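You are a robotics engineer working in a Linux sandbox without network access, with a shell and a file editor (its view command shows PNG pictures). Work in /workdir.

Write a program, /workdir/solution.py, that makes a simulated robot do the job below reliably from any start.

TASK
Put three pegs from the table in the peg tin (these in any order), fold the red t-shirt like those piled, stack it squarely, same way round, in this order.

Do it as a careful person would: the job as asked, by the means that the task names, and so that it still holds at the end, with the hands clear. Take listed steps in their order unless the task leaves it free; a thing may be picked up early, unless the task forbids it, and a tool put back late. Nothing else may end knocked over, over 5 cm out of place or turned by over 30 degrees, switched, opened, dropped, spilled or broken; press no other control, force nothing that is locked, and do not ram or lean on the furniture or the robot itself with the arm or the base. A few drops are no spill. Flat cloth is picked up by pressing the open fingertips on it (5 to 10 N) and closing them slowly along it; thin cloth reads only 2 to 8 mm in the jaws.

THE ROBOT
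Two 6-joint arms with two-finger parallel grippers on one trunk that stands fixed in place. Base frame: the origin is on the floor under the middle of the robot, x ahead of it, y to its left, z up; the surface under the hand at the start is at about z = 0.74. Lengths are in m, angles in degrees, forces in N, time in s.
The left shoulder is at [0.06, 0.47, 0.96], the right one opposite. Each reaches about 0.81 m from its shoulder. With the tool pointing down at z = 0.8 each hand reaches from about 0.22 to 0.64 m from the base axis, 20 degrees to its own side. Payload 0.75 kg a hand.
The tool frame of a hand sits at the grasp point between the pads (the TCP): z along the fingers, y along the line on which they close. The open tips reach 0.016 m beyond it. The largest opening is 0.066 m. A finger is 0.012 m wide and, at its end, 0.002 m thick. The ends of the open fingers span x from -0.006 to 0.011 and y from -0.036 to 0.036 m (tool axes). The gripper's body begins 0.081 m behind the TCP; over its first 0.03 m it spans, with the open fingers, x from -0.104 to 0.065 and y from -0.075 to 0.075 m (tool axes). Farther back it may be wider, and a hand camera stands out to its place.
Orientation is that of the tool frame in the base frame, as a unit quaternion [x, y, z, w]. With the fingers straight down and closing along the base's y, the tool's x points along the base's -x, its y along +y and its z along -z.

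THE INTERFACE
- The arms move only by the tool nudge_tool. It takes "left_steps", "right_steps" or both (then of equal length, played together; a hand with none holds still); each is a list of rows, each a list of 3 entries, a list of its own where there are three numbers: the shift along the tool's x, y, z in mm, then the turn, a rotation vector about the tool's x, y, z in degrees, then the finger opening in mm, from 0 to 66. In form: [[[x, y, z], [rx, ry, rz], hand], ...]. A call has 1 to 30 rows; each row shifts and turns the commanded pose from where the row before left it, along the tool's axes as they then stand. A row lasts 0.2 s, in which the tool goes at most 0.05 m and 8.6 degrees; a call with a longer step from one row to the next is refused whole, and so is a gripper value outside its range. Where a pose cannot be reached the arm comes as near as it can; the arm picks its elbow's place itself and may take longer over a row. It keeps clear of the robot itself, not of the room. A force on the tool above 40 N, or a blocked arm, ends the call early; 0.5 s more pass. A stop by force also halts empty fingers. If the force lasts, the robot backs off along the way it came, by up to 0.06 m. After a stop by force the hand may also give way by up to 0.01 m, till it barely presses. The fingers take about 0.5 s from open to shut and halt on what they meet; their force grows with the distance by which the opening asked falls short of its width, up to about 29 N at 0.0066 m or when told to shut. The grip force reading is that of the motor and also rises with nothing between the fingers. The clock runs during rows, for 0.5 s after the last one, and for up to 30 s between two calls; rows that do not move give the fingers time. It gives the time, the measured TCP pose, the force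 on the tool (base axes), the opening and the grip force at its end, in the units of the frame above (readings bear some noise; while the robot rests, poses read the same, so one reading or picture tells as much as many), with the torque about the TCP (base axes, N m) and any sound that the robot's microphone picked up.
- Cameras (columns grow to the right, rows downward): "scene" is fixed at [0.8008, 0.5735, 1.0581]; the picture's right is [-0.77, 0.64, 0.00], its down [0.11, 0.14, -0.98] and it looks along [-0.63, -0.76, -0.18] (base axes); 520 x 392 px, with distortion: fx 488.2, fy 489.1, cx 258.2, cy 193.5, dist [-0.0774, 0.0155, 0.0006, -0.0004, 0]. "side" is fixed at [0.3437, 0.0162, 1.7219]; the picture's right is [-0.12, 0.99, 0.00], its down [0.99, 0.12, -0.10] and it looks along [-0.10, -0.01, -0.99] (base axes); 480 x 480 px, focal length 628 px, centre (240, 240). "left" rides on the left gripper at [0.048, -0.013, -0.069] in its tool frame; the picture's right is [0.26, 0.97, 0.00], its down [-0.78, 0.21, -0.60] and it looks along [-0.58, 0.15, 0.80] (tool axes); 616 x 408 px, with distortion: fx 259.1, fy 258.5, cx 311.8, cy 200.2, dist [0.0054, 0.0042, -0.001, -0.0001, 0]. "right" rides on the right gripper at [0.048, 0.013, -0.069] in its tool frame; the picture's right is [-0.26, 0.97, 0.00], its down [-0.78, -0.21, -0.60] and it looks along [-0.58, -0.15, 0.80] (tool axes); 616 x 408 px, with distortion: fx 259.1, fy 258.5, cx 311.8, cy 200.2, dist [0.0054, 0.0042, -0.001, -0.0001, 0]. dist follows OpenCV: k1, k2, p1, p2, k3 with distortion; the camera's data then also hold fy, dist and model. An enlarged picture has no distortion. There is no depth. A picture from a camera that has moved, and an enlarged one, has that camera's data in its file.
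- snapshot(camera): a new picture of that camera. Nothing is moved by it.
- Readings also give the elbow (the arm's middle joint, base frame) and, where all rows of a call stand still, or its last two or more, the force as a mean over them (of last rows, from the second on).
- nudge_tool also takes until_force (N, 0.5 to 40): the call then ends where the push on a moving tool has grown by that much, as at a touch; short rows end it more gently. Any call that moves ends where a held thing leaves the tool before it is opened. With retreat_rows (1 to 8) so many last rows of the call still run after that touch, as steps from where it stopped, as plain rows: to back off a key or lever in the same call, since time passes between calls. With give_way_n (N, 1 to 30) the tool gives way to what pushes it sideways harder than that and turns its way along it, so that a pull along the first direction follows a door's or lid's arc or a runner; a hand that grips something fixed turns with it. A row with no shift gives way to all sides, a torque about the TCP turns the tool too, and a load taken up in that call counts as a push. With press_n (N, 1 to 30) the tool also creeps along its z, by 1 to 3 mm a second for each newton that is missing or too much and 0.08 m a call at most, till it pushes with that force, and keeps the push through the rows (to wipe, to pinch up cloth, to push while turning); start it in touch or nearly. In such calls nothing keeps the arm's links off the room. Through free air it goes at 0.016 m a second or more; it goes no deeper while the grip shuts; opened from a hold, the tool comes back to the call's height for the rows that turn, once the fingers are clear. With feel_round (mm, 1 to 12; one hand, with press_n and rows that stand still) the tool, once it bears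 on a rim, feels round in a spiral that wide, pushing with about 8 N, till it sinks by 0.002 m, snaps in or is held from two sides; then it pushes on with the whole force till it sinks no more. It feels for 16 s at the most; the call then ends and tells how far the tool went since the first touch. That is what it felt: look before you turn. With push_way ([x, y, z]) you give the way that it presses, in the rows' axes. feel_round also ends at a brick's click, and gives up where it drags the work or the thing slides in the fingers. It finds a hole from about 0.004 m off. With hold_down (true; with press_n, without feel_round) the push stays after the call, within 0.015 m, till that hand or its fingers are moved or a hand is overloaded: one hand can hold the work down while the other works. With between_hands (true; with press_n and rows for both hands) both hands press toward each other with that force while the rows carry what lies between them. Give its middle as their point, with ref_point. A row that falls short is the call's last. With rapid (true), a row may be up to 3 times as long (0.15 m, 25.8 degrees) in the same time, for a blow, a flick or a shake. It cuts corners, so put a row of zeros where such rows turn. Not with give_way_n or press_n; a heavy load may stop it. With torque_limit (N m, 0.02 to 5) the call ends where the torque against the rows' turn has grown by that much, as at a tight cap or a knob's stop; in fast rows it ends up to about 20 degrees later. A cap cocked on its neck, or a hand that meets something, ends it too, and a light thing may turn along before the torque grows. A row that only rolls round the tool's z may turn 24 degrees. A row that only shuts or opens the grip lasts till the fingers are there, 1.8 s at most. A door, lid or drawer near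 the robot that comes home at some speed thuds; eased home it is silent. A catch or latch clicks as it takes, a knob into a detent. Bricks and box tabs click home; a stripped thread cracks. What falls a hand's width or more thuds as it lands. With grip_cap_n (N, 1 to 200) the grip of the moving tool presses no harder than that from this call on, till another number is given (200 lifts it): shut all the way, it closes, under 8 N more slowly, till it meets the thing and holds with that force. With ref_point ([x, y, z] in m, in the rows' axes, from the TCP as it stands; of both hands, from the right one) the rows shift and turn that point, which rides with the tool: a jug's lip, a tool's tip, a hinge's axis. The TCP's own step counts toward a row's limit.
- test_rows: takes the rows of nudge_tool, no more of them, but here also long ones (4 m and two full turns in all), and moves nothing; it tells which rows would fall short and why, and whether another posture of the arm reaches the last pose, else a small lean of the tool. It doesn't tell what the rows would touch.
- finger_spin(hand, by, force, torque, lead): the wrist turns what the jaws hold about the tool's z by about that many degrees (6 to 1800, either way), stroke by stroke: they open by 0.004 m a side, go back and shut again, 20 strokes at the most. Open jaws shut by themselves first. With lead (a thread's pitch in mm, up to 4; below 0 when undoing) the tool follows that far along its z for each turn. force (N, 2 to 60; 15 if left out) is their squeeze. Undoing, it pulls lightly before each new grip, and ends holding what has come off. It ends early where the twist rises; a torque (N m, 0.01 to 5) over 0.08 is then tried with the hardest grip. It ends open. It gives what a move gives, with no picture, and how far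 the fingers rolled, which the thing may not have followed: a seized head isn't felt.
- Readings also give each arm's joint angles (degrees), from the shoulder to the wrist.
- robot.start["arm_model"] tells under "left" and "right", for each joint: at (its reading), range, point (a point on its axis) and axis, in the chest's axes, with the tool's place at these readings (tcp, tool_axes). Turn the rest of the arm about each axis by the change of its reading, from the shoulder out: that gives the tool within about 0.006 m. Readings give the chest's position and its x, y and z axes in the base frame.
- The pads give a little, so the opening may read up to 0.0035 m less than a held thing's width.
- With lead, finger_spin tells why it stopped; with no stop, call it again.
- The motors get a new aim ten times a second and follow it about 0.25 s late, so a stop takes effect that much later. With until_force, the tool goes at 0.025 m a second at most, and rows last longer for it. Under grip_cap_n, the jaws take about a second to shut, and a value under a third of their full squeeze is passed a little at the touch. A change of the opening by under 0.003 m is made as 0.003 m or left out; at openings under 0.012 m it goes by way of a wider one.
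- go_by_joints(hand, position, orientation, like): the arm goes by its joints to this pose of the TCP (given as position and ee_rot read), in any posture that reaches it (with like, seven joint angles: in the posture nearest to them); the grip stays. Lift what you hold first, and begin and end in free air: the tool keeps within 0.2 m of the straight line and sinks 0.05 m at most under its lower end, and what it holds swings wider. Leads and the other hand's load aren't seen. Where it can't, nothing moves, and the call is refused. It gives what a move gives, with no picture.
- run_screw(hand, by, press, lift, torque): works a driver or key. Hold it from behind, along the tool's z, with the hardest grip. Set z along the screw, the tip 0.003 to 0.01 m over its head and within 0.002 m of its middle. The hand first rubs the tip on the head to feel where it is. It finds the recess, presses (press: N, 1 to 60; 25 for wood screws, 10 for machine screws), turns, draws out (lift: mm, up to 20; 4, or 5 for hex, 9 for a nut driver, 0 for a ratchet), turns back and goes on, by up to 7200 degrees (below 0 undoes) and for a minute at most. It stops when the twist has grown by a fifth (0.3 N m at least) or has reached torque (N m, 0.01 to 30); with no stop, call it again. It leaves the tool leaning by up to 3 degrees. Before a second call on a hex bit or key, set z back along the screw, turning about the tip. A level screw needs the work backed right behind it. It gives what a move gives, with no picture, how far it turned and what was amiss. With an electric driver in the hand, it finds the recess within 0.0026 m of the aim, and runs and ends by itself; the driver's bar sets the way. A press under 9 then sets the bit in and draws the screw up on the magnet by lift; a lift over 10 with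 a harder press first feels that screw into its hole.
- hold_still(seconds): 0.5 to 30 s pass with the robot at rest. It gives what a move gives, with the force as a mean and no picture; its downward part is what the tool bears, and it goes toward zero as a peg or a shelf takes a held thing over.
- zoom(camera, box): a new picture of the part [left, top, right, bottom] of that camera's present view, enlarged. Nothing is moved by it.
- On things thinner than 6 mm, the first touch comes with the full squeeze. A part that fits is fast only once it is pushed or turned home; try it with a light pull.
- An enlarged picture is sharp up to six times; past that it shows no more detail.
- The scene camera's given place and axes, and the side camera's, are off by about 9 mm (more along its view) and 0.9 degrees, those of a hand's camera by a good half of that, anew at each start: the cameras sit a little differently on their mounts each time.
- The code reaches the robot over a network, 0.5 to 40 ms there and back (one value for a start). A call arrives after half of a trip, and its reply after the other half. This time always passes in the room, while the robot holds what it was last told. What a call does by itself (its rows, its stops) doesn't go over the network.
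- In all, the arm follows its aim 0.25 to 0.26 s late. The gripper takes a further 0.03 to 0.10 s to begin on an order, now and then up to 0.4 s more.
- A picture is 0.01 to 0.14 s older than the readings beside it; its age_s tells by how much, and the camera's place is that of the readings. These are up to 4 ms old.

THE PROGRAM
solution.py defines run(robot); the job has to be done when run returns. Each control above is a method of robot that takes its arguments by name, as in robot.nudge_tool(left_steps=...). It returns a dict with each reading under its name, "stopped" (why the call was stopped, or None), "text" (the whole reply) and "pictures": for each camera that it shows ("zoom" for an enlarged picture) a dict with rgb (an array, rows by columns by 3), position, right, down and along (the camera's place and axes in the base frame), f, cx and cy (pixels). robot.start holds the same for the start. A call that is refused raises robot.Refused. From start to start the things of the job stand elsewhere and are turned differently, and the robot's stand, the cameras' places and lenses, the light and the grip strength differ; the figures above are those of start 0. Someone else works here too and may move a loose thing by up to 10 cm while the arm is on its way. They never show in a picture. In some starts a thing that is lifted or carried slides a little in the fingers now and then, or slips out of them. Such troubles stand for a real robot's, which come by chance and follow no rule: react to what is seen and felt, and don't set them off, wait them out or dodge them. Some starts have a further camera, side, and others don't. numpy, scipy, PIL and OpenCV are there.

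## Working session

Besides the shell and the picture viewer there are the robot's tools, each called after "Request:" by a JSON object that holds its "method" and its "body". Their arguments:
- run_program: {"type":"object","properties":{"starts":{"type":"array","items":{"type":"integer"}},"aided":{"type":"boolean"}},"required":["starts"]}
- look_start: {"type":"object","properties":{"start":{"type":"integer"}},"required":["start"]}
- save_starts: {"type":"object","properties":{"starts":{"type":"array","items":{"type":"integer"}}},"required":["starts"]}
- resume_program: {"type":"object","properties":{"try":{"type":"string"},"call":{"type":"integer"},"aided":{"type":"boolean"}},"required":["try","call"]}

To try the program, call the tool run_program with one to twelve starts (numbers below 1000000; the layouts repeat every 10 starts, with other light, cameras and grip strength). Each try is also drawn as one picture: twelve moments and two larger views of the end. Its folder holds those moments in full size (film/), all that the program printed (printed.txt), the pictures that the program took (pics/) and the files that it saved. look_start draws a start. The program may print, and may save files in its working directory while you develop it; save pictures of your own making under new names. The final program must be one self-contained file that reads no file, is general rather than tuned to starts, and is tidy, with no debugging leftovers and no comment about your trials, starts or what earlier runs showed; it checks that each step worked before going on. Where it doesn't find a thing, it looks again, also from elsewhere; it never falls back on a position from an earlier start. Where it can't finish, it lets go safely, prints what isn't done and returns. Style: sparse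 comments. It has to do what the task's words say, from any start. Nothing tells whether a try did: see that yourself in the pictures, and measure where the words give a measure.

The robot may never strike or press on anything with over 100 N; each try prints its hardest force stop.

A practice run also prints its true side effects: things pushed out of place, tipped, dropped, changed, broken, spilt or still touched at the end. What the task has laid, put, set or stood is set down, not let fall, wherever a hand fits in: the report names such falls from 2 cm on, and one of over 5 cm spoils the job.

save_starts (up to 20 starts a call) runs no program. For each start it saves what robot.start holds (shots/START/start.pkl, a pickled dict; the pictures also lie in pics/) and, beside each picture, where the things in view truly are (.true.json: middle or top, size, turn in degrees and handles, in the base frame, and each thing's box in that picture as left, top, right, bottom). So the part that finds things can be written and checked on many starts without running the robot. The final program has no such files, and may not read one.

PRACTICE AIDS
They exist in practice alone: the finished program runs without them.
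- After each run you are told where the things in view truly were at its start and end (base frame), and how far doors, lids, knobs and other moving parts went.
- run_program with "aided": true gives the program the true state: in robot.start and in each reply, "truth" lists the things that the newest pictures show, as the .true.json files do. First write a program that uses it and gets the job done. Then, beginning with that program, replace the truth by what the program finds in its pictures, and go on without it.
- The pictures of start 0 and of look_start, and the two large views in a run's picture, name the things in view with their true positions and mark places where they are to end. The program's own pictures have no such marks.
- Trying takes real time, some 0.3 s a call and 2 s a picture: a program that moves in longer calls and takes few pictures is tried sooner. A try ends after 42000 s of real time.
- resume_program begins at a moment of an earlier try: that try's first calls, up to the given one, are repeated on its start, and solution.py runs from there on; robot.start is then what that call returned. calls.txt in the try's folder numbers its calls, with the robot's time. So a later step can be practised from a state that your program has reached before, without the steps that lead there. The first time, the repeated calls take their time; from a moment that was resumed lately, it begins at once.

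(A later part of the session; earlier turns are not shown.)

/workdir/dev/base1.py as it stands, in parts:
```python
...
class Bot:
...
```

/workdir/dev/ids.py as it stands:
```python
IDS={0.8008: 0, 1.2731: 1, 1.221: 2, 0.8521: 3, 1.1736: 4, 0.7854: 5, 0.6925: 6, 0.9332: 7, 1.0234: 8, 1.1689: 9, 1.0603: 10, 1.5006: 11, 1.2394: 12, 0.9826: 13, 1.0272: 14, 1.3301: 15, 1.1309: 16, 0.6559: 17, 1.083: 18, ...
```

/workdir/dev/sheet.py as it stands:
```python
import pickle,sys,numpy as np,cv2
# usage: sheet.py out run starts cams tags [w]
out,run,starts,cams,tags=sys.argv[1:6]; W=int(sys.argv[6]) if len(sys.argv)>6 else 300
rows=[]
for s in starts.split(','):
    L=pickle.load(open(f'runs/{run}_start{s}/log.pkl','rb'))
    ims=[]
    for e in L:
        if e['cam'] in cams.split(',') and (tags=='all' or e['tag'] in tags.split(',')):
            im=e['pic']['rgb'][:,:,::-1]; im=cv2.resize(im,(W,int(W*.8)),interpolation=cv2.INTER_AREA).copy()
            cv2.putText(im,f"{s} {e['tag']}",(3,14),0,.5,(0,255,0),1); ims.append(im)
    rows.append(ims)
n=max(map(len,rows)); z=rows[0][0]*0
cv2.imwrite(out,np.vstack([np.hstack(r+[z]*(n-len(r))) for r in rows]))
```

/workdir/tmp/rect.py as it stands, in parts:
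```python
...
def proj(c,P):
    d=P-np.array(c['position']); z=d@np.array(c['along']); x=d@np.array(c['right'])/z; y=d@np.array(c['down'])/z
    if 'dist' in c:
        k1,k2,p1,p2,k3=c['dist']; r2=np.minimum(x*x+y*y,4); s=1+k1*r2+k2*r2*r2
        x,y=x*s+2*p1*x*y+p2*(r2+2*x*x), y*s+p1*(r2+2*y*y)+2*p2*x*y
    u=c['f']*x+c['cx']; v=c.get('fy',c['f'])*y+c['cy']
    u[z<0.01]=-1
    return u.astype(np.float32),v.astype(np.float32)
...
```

View /workdir/tmp/a.png

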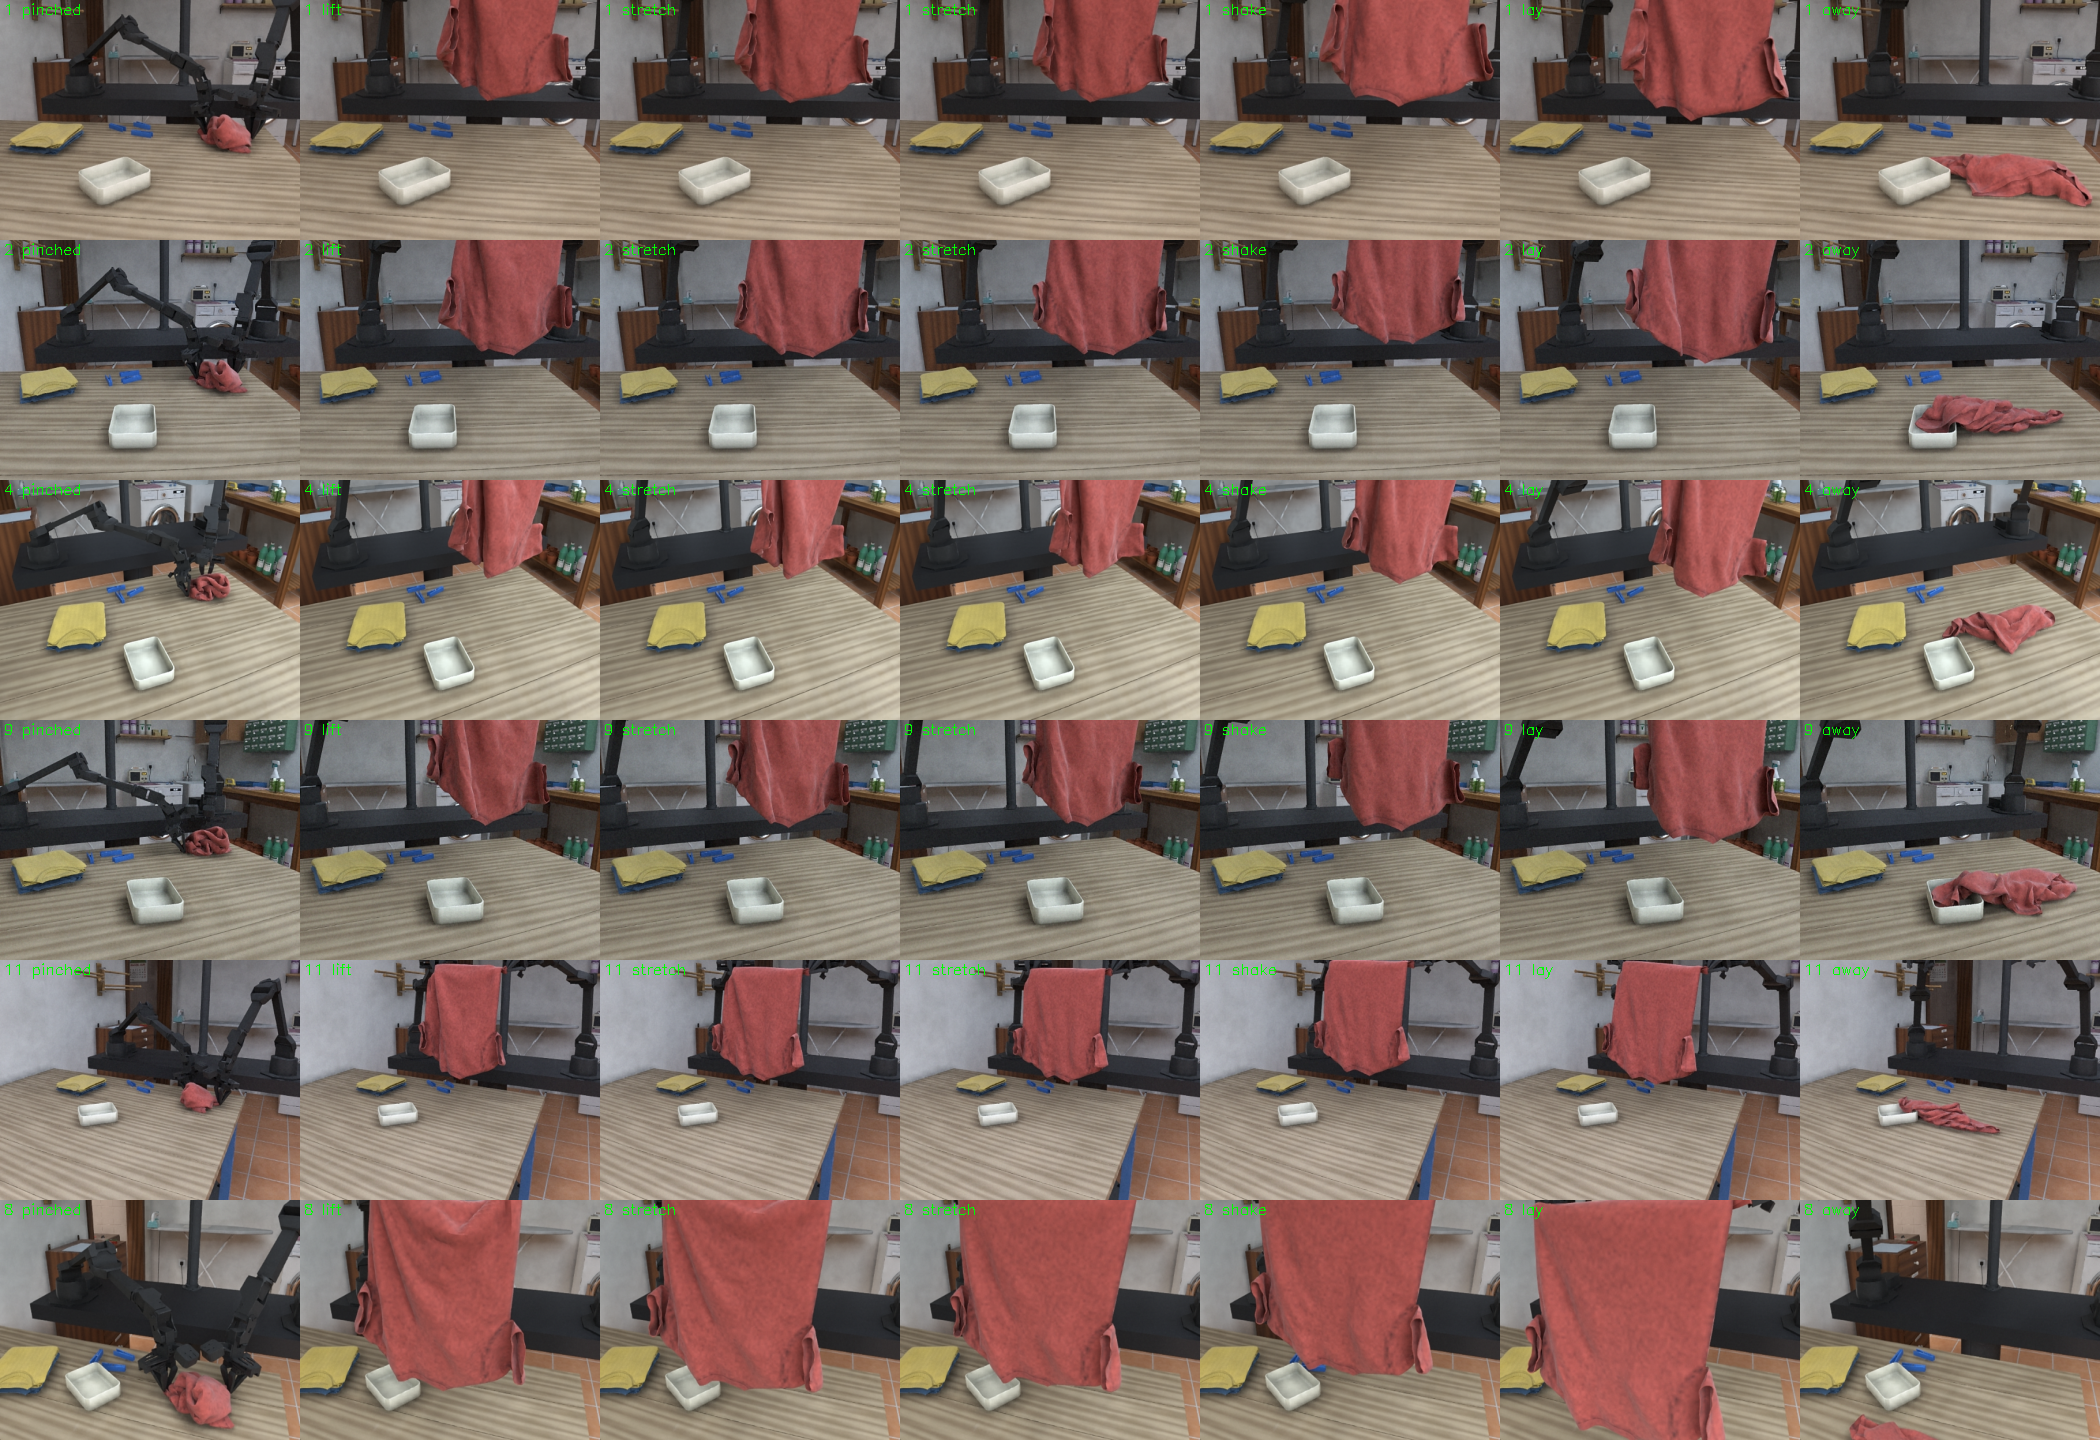

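```bash
cd /workdir; cat runs/005_start1/calls.txt | cut -c1-200 | sed -n '20,28p'; grep -A2 -E "pinch rows|#18" runs/005_start{2,4,6,9,11,8,0,19}/log.txt | cut -c10-150 | grep -v '^$' | head -70; python3 dev/sheet.py tmp/a.png 005 0,19,12,14,16 scene all 280
python3 - <<'E'
import pickle,numpy as np,cv2
ims=[]
for s,t,c in [(11,'stretch','scene'),(2,'stretch','scene'),(11,'lay','side'),(4,'shake','scene')]:
    L=pickle.load(open(f'/workdir/runs/005_start{s}/log.pkl','rb'))
    e=[e for e in L if e['tag']==t and e['cam']==c][-1]
    ims.append(cv2.resize(e['pic']['rgb'][:,:,::-1],(780,588),interpolation=cv2.INTER_CUBIC))
cv2.imwrite('/workdir/tmp/b.png',np.vstack([np.hstack(ims[:2]),np.hstack(ims[2:])]))
E
```

```text
20 27.5 s snapshot
21 30.2 s nudge_tool
22 30.2 s snapshot
23 30.3 s snapshot
24 31.4 s nudge_tool
25 31.4 s snapshot
26 31.5 s snapshot
27 33.4 s nudge_tool
28 33.4 s snapshot
start2/log.txt:#7 pinch rows 10 t 16.6 real 674 stopped None
start2/log.txt-    l [0.334 0.225 0.764] e [ 4. -7. -7.] r [-1. -1. -0.] F [-2.5, 2.2, 8.4] w 0.0024 23.9
start2/log.txt-    r [0.329 0.061 0.764] e [ 9.  4. -5.] r [ 0. -1. -0.] F [-0.7, -0.3, 7.6] w 0.0072 4.8
start2/log.txt:#18 stretch rows 2 t 22.0 real 919 stopped None
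start2/log.txt-    l [0.55  0.225 1.28 ] e [ -2. -24. -19.] r [ 0.  2. -2.] F [6.9, -10.9, 5.1] w 0.0024 23.3
start2/log.txt-    r [ 0.55  -0.125  1.28 ] e [ -6.  28. -27.] r [-1.  2.  2.] F [7.5, 13.5, 5.1] w 0.004 30.3
start4/log.txt:#7 pinch rows 10 t 7.7 real 183 stopped stopped in row 7 (left hand): the held thing left the tool; the commanded pose is now 
start4/log.txt-    l [0.353 0.211 0.764] e [ 3. -3. -6.] r [-1. -0.  0.] F [-1.2, -0.2, 2.4] w 0.0104 0.1
start4/log.txt-    r [0.433 0.067 0.764] e [ 7.  5. -0.] r [ 1. -1.  0.] F [5.2, 9.7, 0.7] w 0.0109 1.7
start4/log.txt:#18 stretch rows 2 t 13.1 real 386 stopped None
start4/log.txt-    l [0.55  0.225 1.28 ] e [ -5. -22. -11.] r [-0.  1. -2.] F [6.2, -10.4, 4.6] w 0.0031 4.9
start4/log.txt-    r [ 0.55  -0.125  1.28 ] e [-10.  21. -11.] r [0. 1. 2.] F [8.8, 13.9, 6.1] w 0.0067 11.7
start6/log.txt:#7 pinch rows 10 t 12.0 real 387 stopped None
start6/log.txt-    l [0.281 0.183 0.764] e [ 5. -6. -5.] r [-1. -0.  0.] F [-1.6, 2.9, 7.5] w 0.0025 16.5
start6/log.txt-    r [0.313 0.021 0.764] e [ 7.  4. -4.] r [ 0. -1. -0.] F [-2.3, -6.8, 8.3] w 0.0083 6.6
start6/log.txt:#18 stretch rows 2 t 17.4 real 647 stopped None
start6/log.txt-    l [0.55  0.225 1.28 ] e [  1. -17. -18.] r [ 1.  2. -1.] F [7.3, -7.6, 4.9] w 0.0025 16.3
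start6/log.txt-    r [ 0.55  -0.125  1.28 ] e [ -2.  20. -24.] r [-1.  2.  2.] F [7.6, 11.0, 5.8] w 0.0068 2.9
start9/log.txt:#7 pinch rows 10 t 13.0 real 399 stopped None
start9/log.txt-    l [0.256 0.304 0.764] e [ 3. -4. -5.] r [-1. -1. -0.] F [-2.7, 3.0, 8.7] w 0.0023 21.6
start9/log.txt-    r [0.323 0.151 0.763] e [14.  2. -1.] r [ 0. -1. -1.] F [-2.3, -9.6, 9.4] w 0.007 11.5
start9/log.txt:#18 stretch rows 2 t 19.0 real 704 stopped None
start9/log.txt-    l [0.55  0.225 1.28 ] e [ -2. -23. -18.] r [ 0.  2. -2.] F [5.5, -10.3, 3.9] w 0.0022 22.3
start9/log.txt-    r [ 0.55  -0.125  1.28 ] e [-10.  31. -26.] r [-0.  2.  3.] F [7.9, 13.1, 5.3] w 0.0069 11.0
start11/log.txt:#7 pinch rows 10 t 12.1 real 371 stopped None
start11/log.txt-    l [0.34  0.227 0.764] e [ 3. -6. -5.] r [-1. -0. -0.] F [-2.3, 1.3, 9.1] w 0.0027 23.9
start11/log.txt-    r [0.303 0.066 0.764] e [ 7.  2. -3.] r [-0. -1.  0.] F [-3.1, -7.3, 7.4] w 0.0076 4.3
start11/log.txt:#18 stretch rows 2 t 18.2 real 665 stopped None
start11/log.txt-    l [0.55  0.225 1.28 ] e [ -3. -22. -18.] r [ 0.  2. -2.] F [6.2, -9.4, 4.2] w 0.0027 23.7
start11/log.txt-    r [ 0.55  -0.125  1.28 ] e [ -3.  21. -25.] r [-1.  2.  2.] F [7.5, 11.9, 4.8] w 0.0072 3.3
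start8/log.txt:#7 pinch rows 10 t 16.1 real 628 stopped None
start8/log.txt-    l [0.36  0.223 0.764] e [ 4. -5. -3.] r [-1. -1. -0.] F [-1.9, 1.8, 8.7] w 0.0029 9.2
start8/log.txt-    r [0.405 0.042 0.764] e [ 3.  5. -3.] r [ 0. -1.  0.] F [-3.2, -2.4, 8.1] w 0.0031 11.3
start8/log.txt:#18 stretch rows 2 t 21.4 real 828 stopped None
start8/log.txt-    l [0.55  0.225 1.28 ] e [  6. -10. -17.] r [ 0.  2. -0.] F [7.6, -6.7, 4.4] w 0.0026 8.9
start8/log.txt-    r [ 0.55  -0.125  1.28 ] e [  2.  12. -23.] r [-1.  2.  0.] F [7.9, 10.4, 5.5] w 0.0026 9.6
start0/log.txt:#7 pinch rows 10 t 12.1 real 391 stopped None
start0/log.txt-    l [0.33  0.175 0.764] e [ 3. -4. -4.] r [-1. -0.  0.] F [-3.0, 4.0, 8.0] w 0.0032 5.0
start0/log.txt-    r [0.432 0.049 0.764] e [ 4.  9. -3.] r [ 1. -1.  0.] F [-0.7, -1.0, 7.5] w 0.0052 29.0
start0/log.txt:#18 stretch rows 2 t 17.6 real 684 stopped None
start0/log.txt-    l [0.55  0.225 1.28 ] e [ -3. -21. -17.] r [ 0.  2. -2.] F [6.4, -9.7, 5.3] w 0.0036 6.2
start0/log.txt-    r [ 0.55  -0.125  1.28 ] e [ -3.  24. -25.] r [-1.  2.  2.] F [6.7, 12.7, 5.8] w 0.005 29.4
start19/log.txt:#7 pinch rows 10 t 16.7 real 740 stopped None
start19/log.txt-    l [0.369 0.336 0.764] e [ 2. -7. -3.] r [-1. -0.  0.] F [-2.4, 1.0, 9.1] w 0.0031 7.6
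start19/log.txt-    r [0.348 0.14  0.763] e [ 4. 13.  2.] r [ 1. -1.  0.] F [-0.2, -1.6, 8.9] w 0.0045 26.7
start19/log.txt:#18 stretch rows 2 t 22.7 real 959 stopped None
start19/log.txt-    l [0.55  0.225 1.28 ] e [  5.  -8. -17.] r [ 1.  2. -0.] F [5.8, -4.2, 4.8] w 0.0029 7.2
start19/log.txt-    r [ 0.55  -0.125  1.28 ] e [  8.   9. -24.] r [-1.  2. -0.] F [8.6, 8.0, 5.3] w 0.004 27.0
```

View /workdir/tmp/a.png

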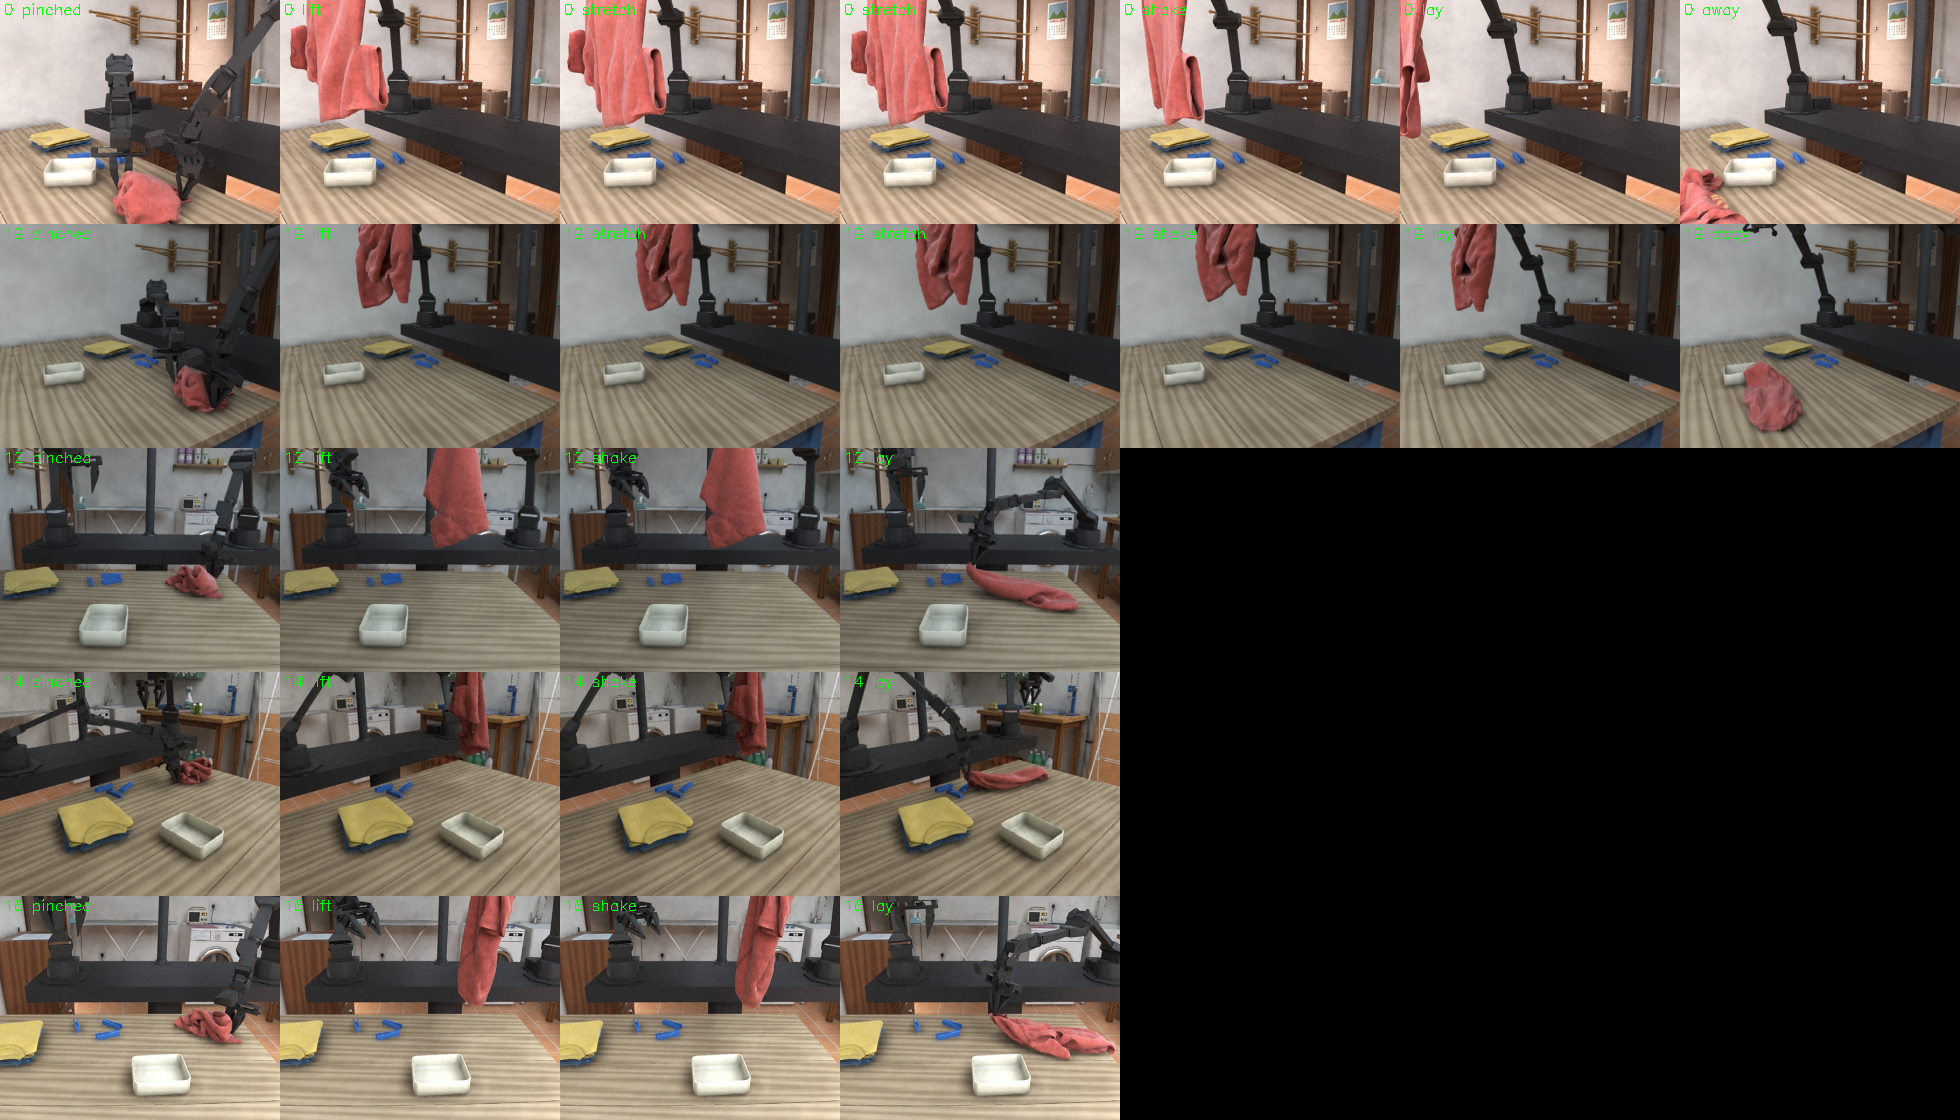

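View /workdir/tmp/b.png

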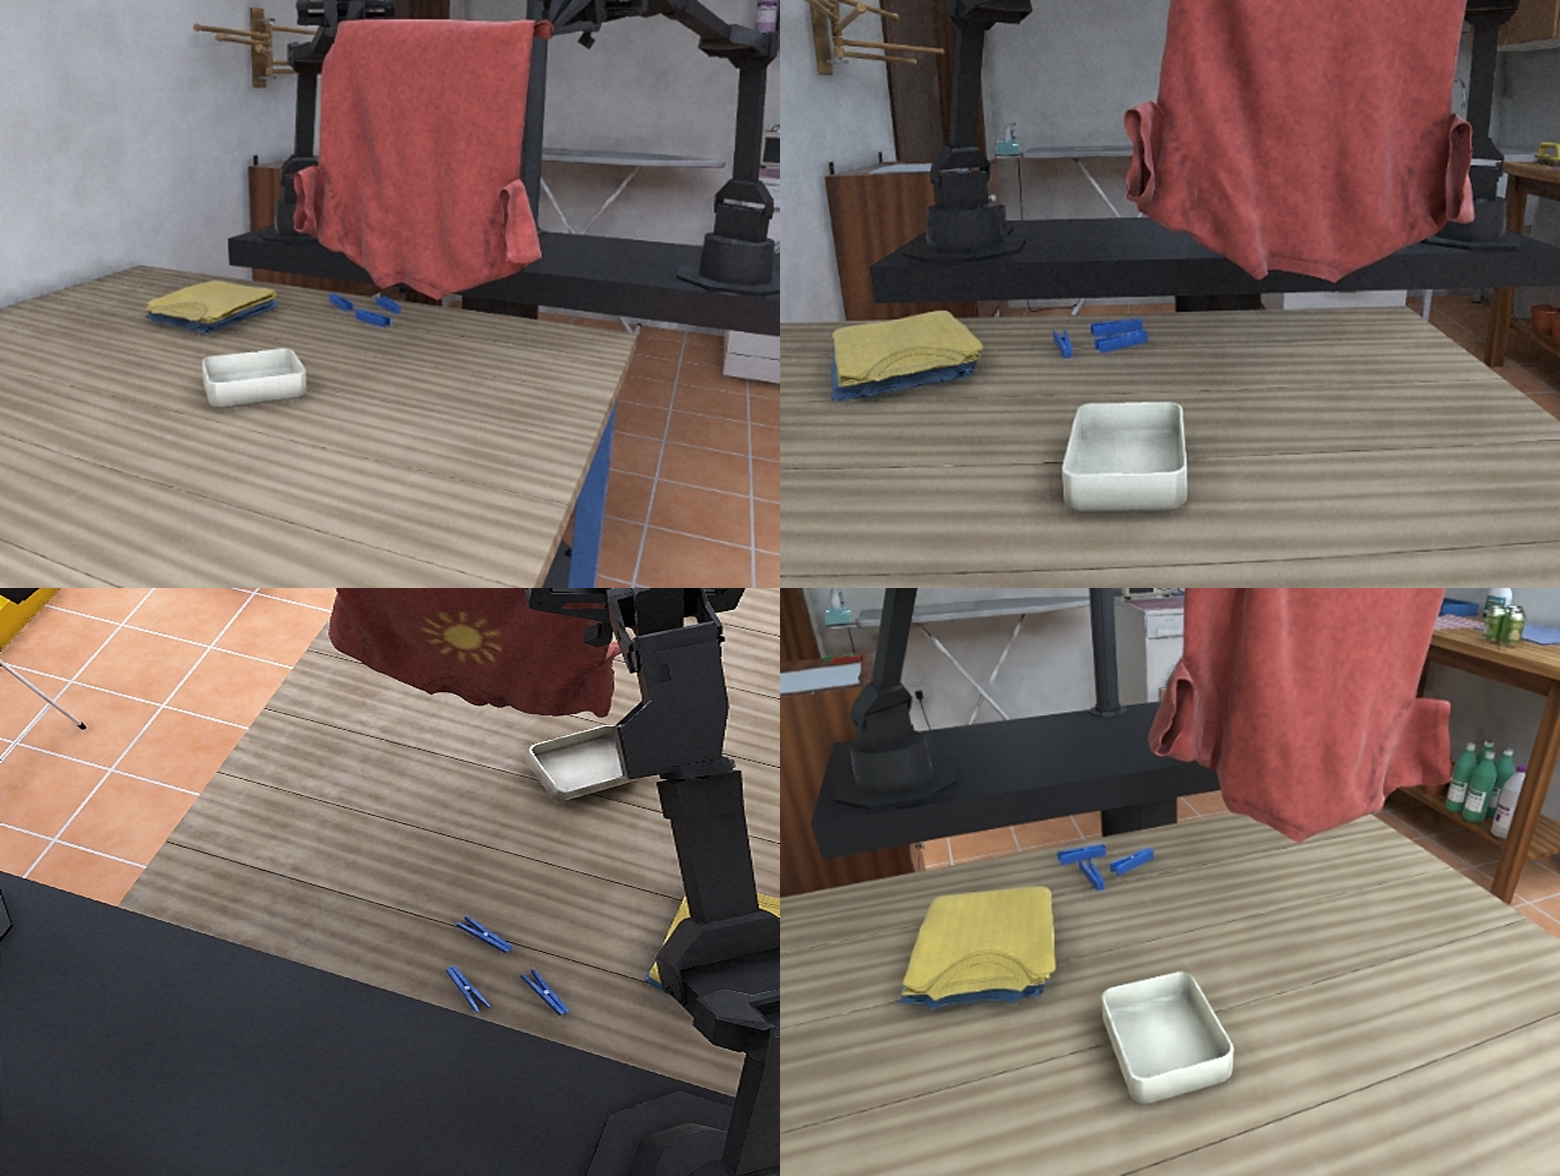

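```bash
cd /workdir; for s in 1 2 4 6 9 11 8 0 19; do echo -n "$s "; grep -A3 "#18" runs/005_start$s/log.txt | tail -1 | tr -d " " | cut -c20-200; done; for s in 12 14 16; do grep -A3 "shake" runs/005_start$s/log.txt | tail -3| cut -c1-220; done; grep -h "stopped s" runs/005_start*/log.txt | cut -c1-400
cat > tmp/a2.py <<'E'
import pickle,numpy as np,cv2
from scipy.spatial.transform import Rotation as Rot
exec(open('tmp/rect.py').read().split('ims=[]')[0])
res=0.002
X,Y=np.meshgrid(np.arange(0.8,0.1,-res),np.arange(0.45,-0.65,-res),indexing='ij')
P=np.stack([X,Y,X*0+0.745],-1)
rows=[]
for s in (0,1,3):
    L=pickle.load(open(f'runs/004_start{s}/log.pkl','rb'))
    ims=[]
    for k in (1,3,15,0):
        e=L[k]; u,v=proj(e['pic'],P); w=cv2.remap(e['pic']['rgb'],u,v,1)[:,:,::-1].copy()
        for t in e['truth']:
            if t['name'] in('peg','peg tin','folded yellow t-shirt') and 'centre' in t:
                c=np.array(t['centre'][:2]); a=np.radians(t['yaw']); R=np.array([[np.cos(a),-np.sin(a)],[np.sin(a),np.cos(a)]])
                q=c+np.array([[1,1],[1,-1],[-1,-1],[-1,1]])*np.array(t['size'][:2])/2@R.T
                cv2.polylines(w,[np.int32(np.c_[(0.45-q[:,1])/res,(0.8-q[:,0])/res])],True,(0,255,0))
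        ims.append(w)
    rows.append(np.hstack(ims))
cv2.imwrite('tmp/a.png',np.vstack(rows))
E
python3 tmp/a2.py
```

```text
1 :[[0.553,-0.091,1.244],[0.564,0.203,1.244],[0.604,0.18,0.961],[0.638,-0.11,1.015]],'neck':[0.553,-0.035,0.932],'lies_open':0.13,'top_z':1.278}
2 :[[0.557,-0.08,1.244],[0.55,0.199,1.253],[0.607,0.168,0.966],[0.582,-0.16,0.991]],'neck':[0.576,0.003,0.914],'lies_open':0.13,'top_z':1.276}
4 :[[0.551,-0.098,1.252],[0.558,0.199,1.255],[0.593,0.173,0.952],[0.618,-0.125,1.024]],'neck':[0.566,-0.031,0.935],'lies_open':0.13,'top_z':1.288}
6 :[[0.557,-0.096,1.237],[0.552,0.206,1.249],[0.608,0.237,0.97],[0.583,-0.129,0.953]],'neck':[0.593,0.052,0.898],'lies_open':0.12,'top_z':1.275}
9 :[[0.543,-0.088,1.244],[0.565,0.201,1.241],[0.61,0.167,0.95],[0.542,-0.137,1.005]],'neck':[0.578,-0.025,0.915],'lies_open':0.13,'top_z':1.275}
11 :[[0.559,-0.095,1.241],[0.565,0.206,1.243],[0.618,0.19,0.954],[0.599,-0.142,0.965]],'neck':[0.573,0.025,0.897],'lies_open':0.12,'top_z':1.268}
8 :[[0.56,-0.101,1.198],[0.567,0.205,1.245],[0.638,0.177,0.941],[0.606,-0.146,0.978]],'neck':[0.581,-0.007,0.893],'lies_open':0.13,'top_z':1.262}
0 :[[0.565,-0.083,1.232],[0.567,0.204,1.224],[0.568,0.201,0.98],[0.61,-0.152,1.031]],'neck':[0.559,-0.022,0.948],'lies_open':0.12,'top_z':1.277}
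19 :[[0.584,-0.123,1.23],[0.565,-0.068,0.976],[0.564,0.183,1.03],[0.61,0.084,1.086]],'neck':[0.579,0.231,1.228],'lies_open':0.17,'top_z':1.269}
    l [0.45 0.05 1.35] e [  1.  -6. -18.] r [ 1.  1. -0.] F [-6.0, 5.6, -7.6] w 0.0036 26.9
    r [ 0.3  -0.3   1.05] e [-0.  1.  0.] r [-0. -0.  0.] F [2.1, 2.2, 1.4] w 0.0659 0.1
   shirt {'own_corners': [[0.49, 0.039, 1.074], [0.452, 0.038, 1.329], [0.478, 0.047, 1.102], [0.472, -0.029, 0.906]], 'neck': [0.472, 0.104, 1.003], 'lies_open': 0.12, 'top_z': 1.355}
    l [0.3  0.3  1.05] e [ -3. -20.   0.] r [1. 4. 4.] F [2.4, -2.6, 0.2] w 0.066 0.1
    r [0.45 0.05 1.35] e [  4.   8. -77.] r [-7.  5.  1.] F [-2.0, -2.6, -3.7] w 0.0068 14.5
   shirt {'own_corners': [[0.465, 0.068, 1.253], [0.503, 0.052, 1.022], [0.45, 0.111, 0.853], [0.457, 0.027, 1.022]], 'neck': [0.44, 0.072, 0.934], 'lies_open': 0.1, 'top_z': 1.289}
    l [0.45 0.05 1.35] e [  6.   1. -14.] r [1. 1. 1.] F [-3.8, 5.1, -6.1] w 0.0027 6.6
    r [ 0.3  -0.3   1.05] e [ 0.  0. -0.] r [ 0. -0.  0.] F [2.5, 2.3, 2.2] w 0.066 0.1
   shirt {'own_corners': [[0.426, -0.011, 0.941], [0.44, 0.009, 0.954], [0.46, 0.085, 1.142], [0.555, 0.037, 1.099]], 'neck': [0.474, 0.042, 1.3], 'lies_open': 0.11, 'top_z': 1.347}
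#7 pinch rows 10 t 7.7 real 183 stopped stopped in row 7 (left hand): the held thing left the tool; the commanded pose is now the measured one
```

View /workdir/tmp/a.png

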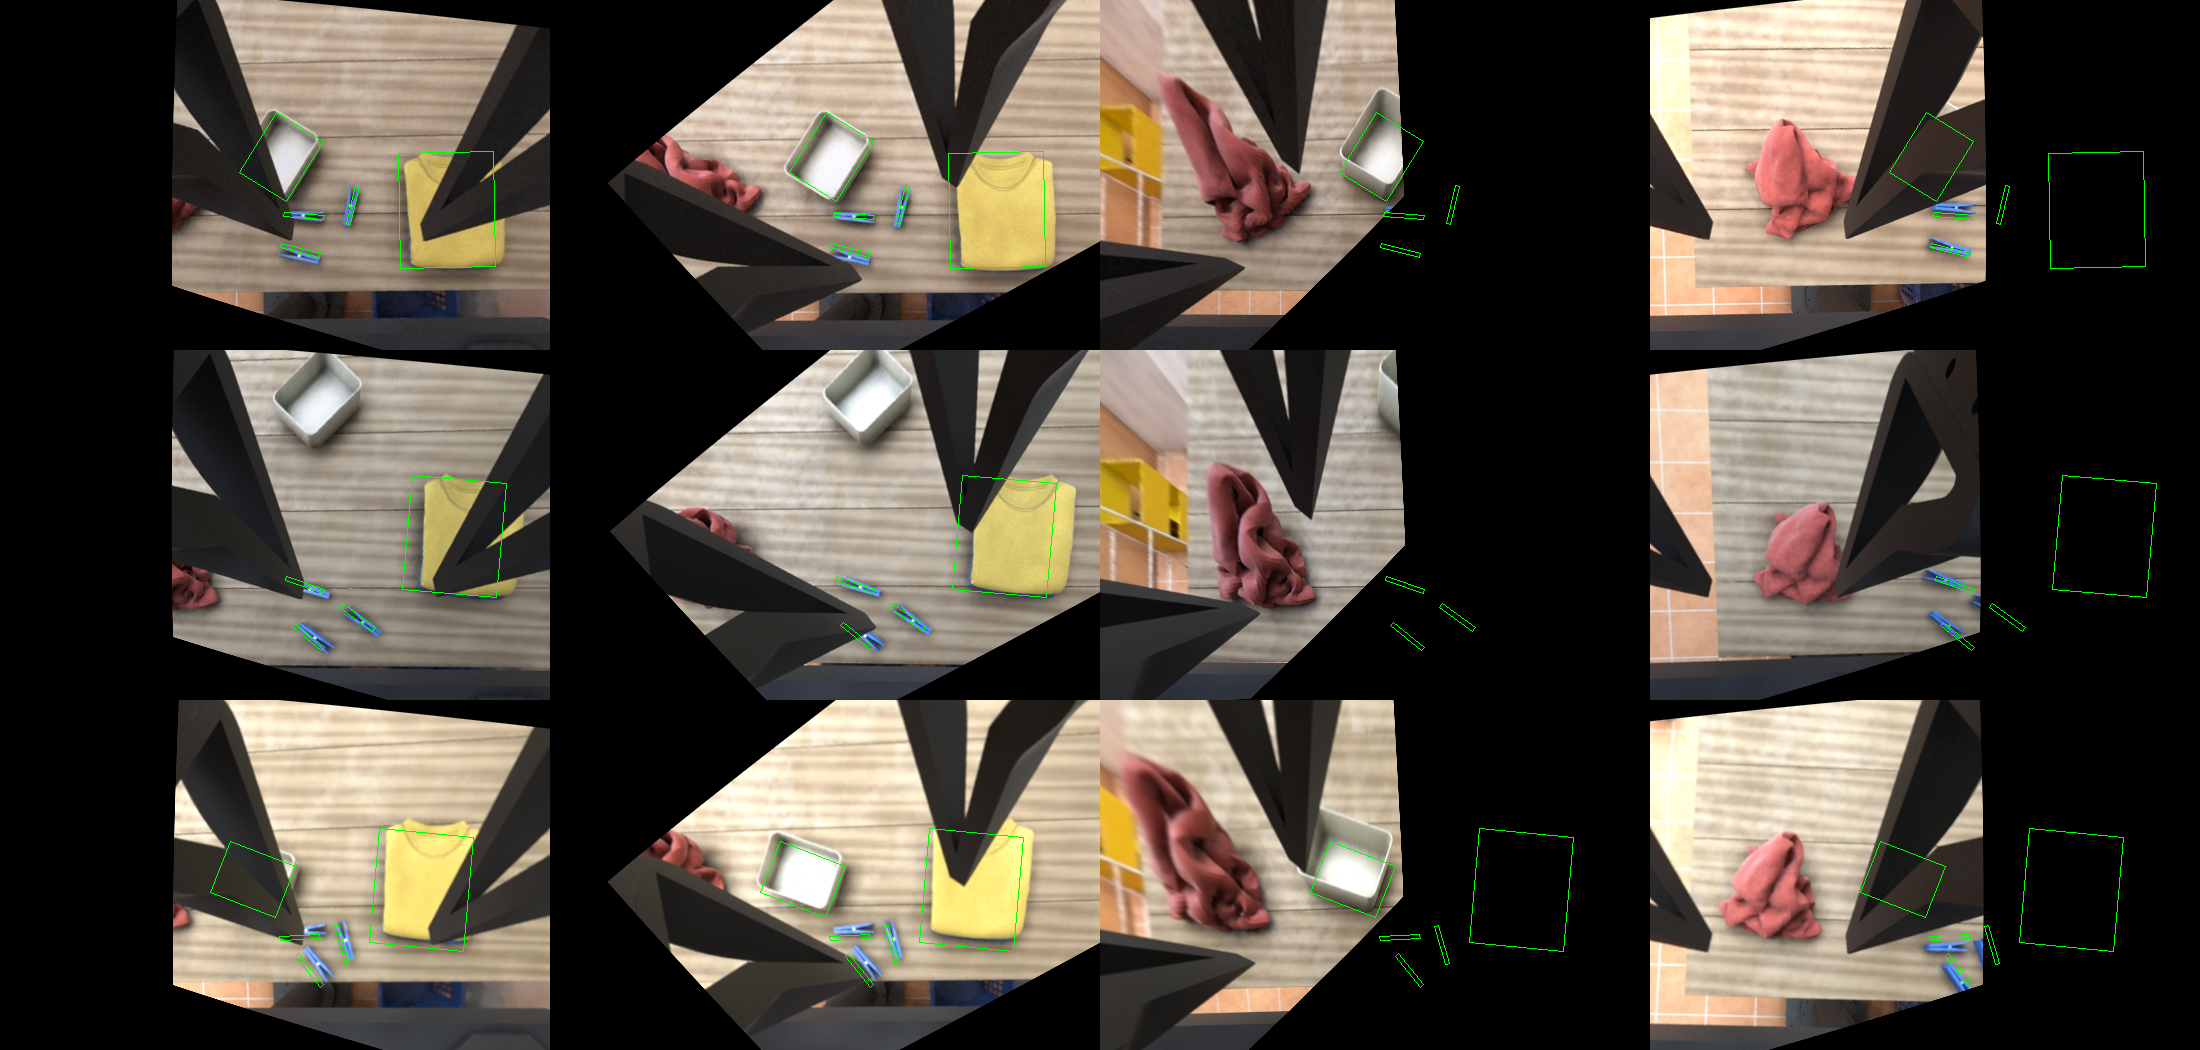

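```bash
cd /workdir
python3 - <<'E'
import pickle,numpy as np,cv2
rows=[]
for s in (1,8,0):
    L=pickle.load(open(f'/workdir/runs/005_start{s}/log.pkl','rb'))
    for h in ('left','right'):
        ims=[e['pic']['rgb'][:300,100:520,::-1] for e in L if e['cam']==h and e['tag'] in('above','down','pinched')]
        rows.append(np.hstack(ims))
cv2.imwrite('/workdir/tmp/a.png',np.vstack(rows[:2]+rows[3:5]))
E
```

```text
(no output)
```

View /workdir/tmp/a.png

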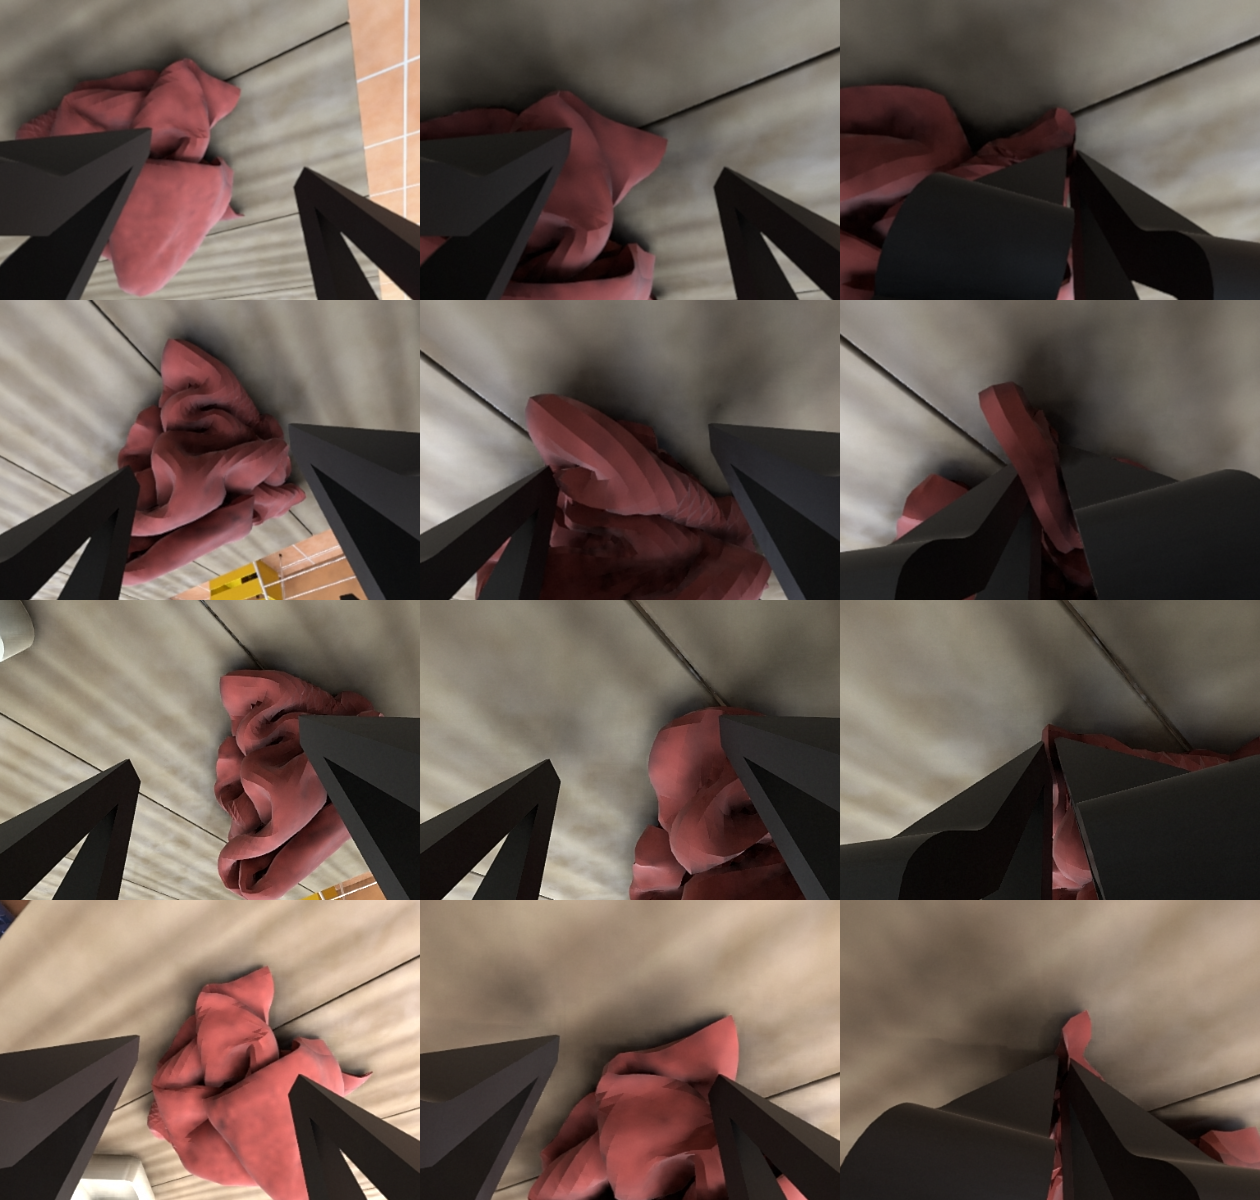

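Request:
{"method": "save_starts", "body": {"starts": [20,21,22,23,24,25,26,27,28,29,30,31,32,33,34,35,36,37,38,39]}}

```text
shots/20: start.pkl, pics/000_scene.true.json, pics/000_right.true.json, pics/000_left.true.json, pics/000_side.true.json
shots/21: start.pkl, pics/000_scene.true.json, pics/000_right.true.json, pics/000_left.true.json, pics/000_side.true.json
shots/22: start.pkl, pics/000_scene.true.json, pics/000_right.true.json, pics/000_left.true.json, pics/000_side.true.json
shots/23: start.pkl, pics/000_scene.true.json, pics/000_right.true.json, pics/000_left.true.json, pics/000_side.true.json
shots/24: start.pkl, pics/000_scene.true.json, pics/000_right.true.json, pics/000_left.true.json, pics/000_side.true.json
shots/25: start.pkl, pics/000_scene.true.json, pics/000_right.true.json, pics/000_left.true.json, pics/000_side.true.json
shots/26: start.pkl, pics/000_scene.true.json, pics/000_right.true.json, pics/000_left.true.json, pics/000_side.true.json
shots/27: start.pkl, pics/000_scene.true.json, pics/000_right.true.json, pics/000_left.true.json, pics/000_side.true.json
shots/28: start.pkl, pics/000_scene.true.json, pics/000_right.true.json, pics/000_left.true.json, pics/000_side.true.json
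shots/29: start.pkl, pics/000_scene.true.json, pics/000_right.true.json, pics/000_left.true.json, pics/000_side.true.json
shots/30: start.pkl, pics/000_scene.true.json, pics/000_right.true.json, pics/000_left.true.json, pics/000_side.true.json
shots/31: start.pkl, pics/000_scene.true.json, pics/000_right.true.json, pics/000_left.true.json, pics/000_side.true.json
shots/32: start.pkl, pics/000_scene.true.json, pics/000_right.true.json, pics/000_left.true.json, pics/000_side.true.json
shots/33: start.pkl, pics/000_scene.true.json, pics/000_right.true.json, pics/000_left.true.json, pics/000_side.true.json
shots/34: start.pkl, pics/000_scene.true.json, pics/000_right.true.json, pics/000_left.true.json, pics/000_side.true.json
shots/35: start.pkl, pics/000_scene.true.json, pics/000_right.true.json, pics/000_left.true.json, pics/000_side.true.json
shots/36: start.pkl, pics/000_scene.true.json, pics/000_right.true.json, pics/000_left.true.json, pics/000_side.true.json
shots/37: start.pkl, pics/000_scene.true.json, pics/000_right.true.json, pics/000_left.true.json, pics/000_side.true.json
shots/38: start.pkl, pics/000_scene.true.json, pics/000_right.true.json, pics/000_left.true.json, pics/000_side.true.json
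shots/39: start.pkl, pics/000_scene.true.json, pics/000_right.true.json, pics/000_left.true.json, pics/000_side.true.json
```

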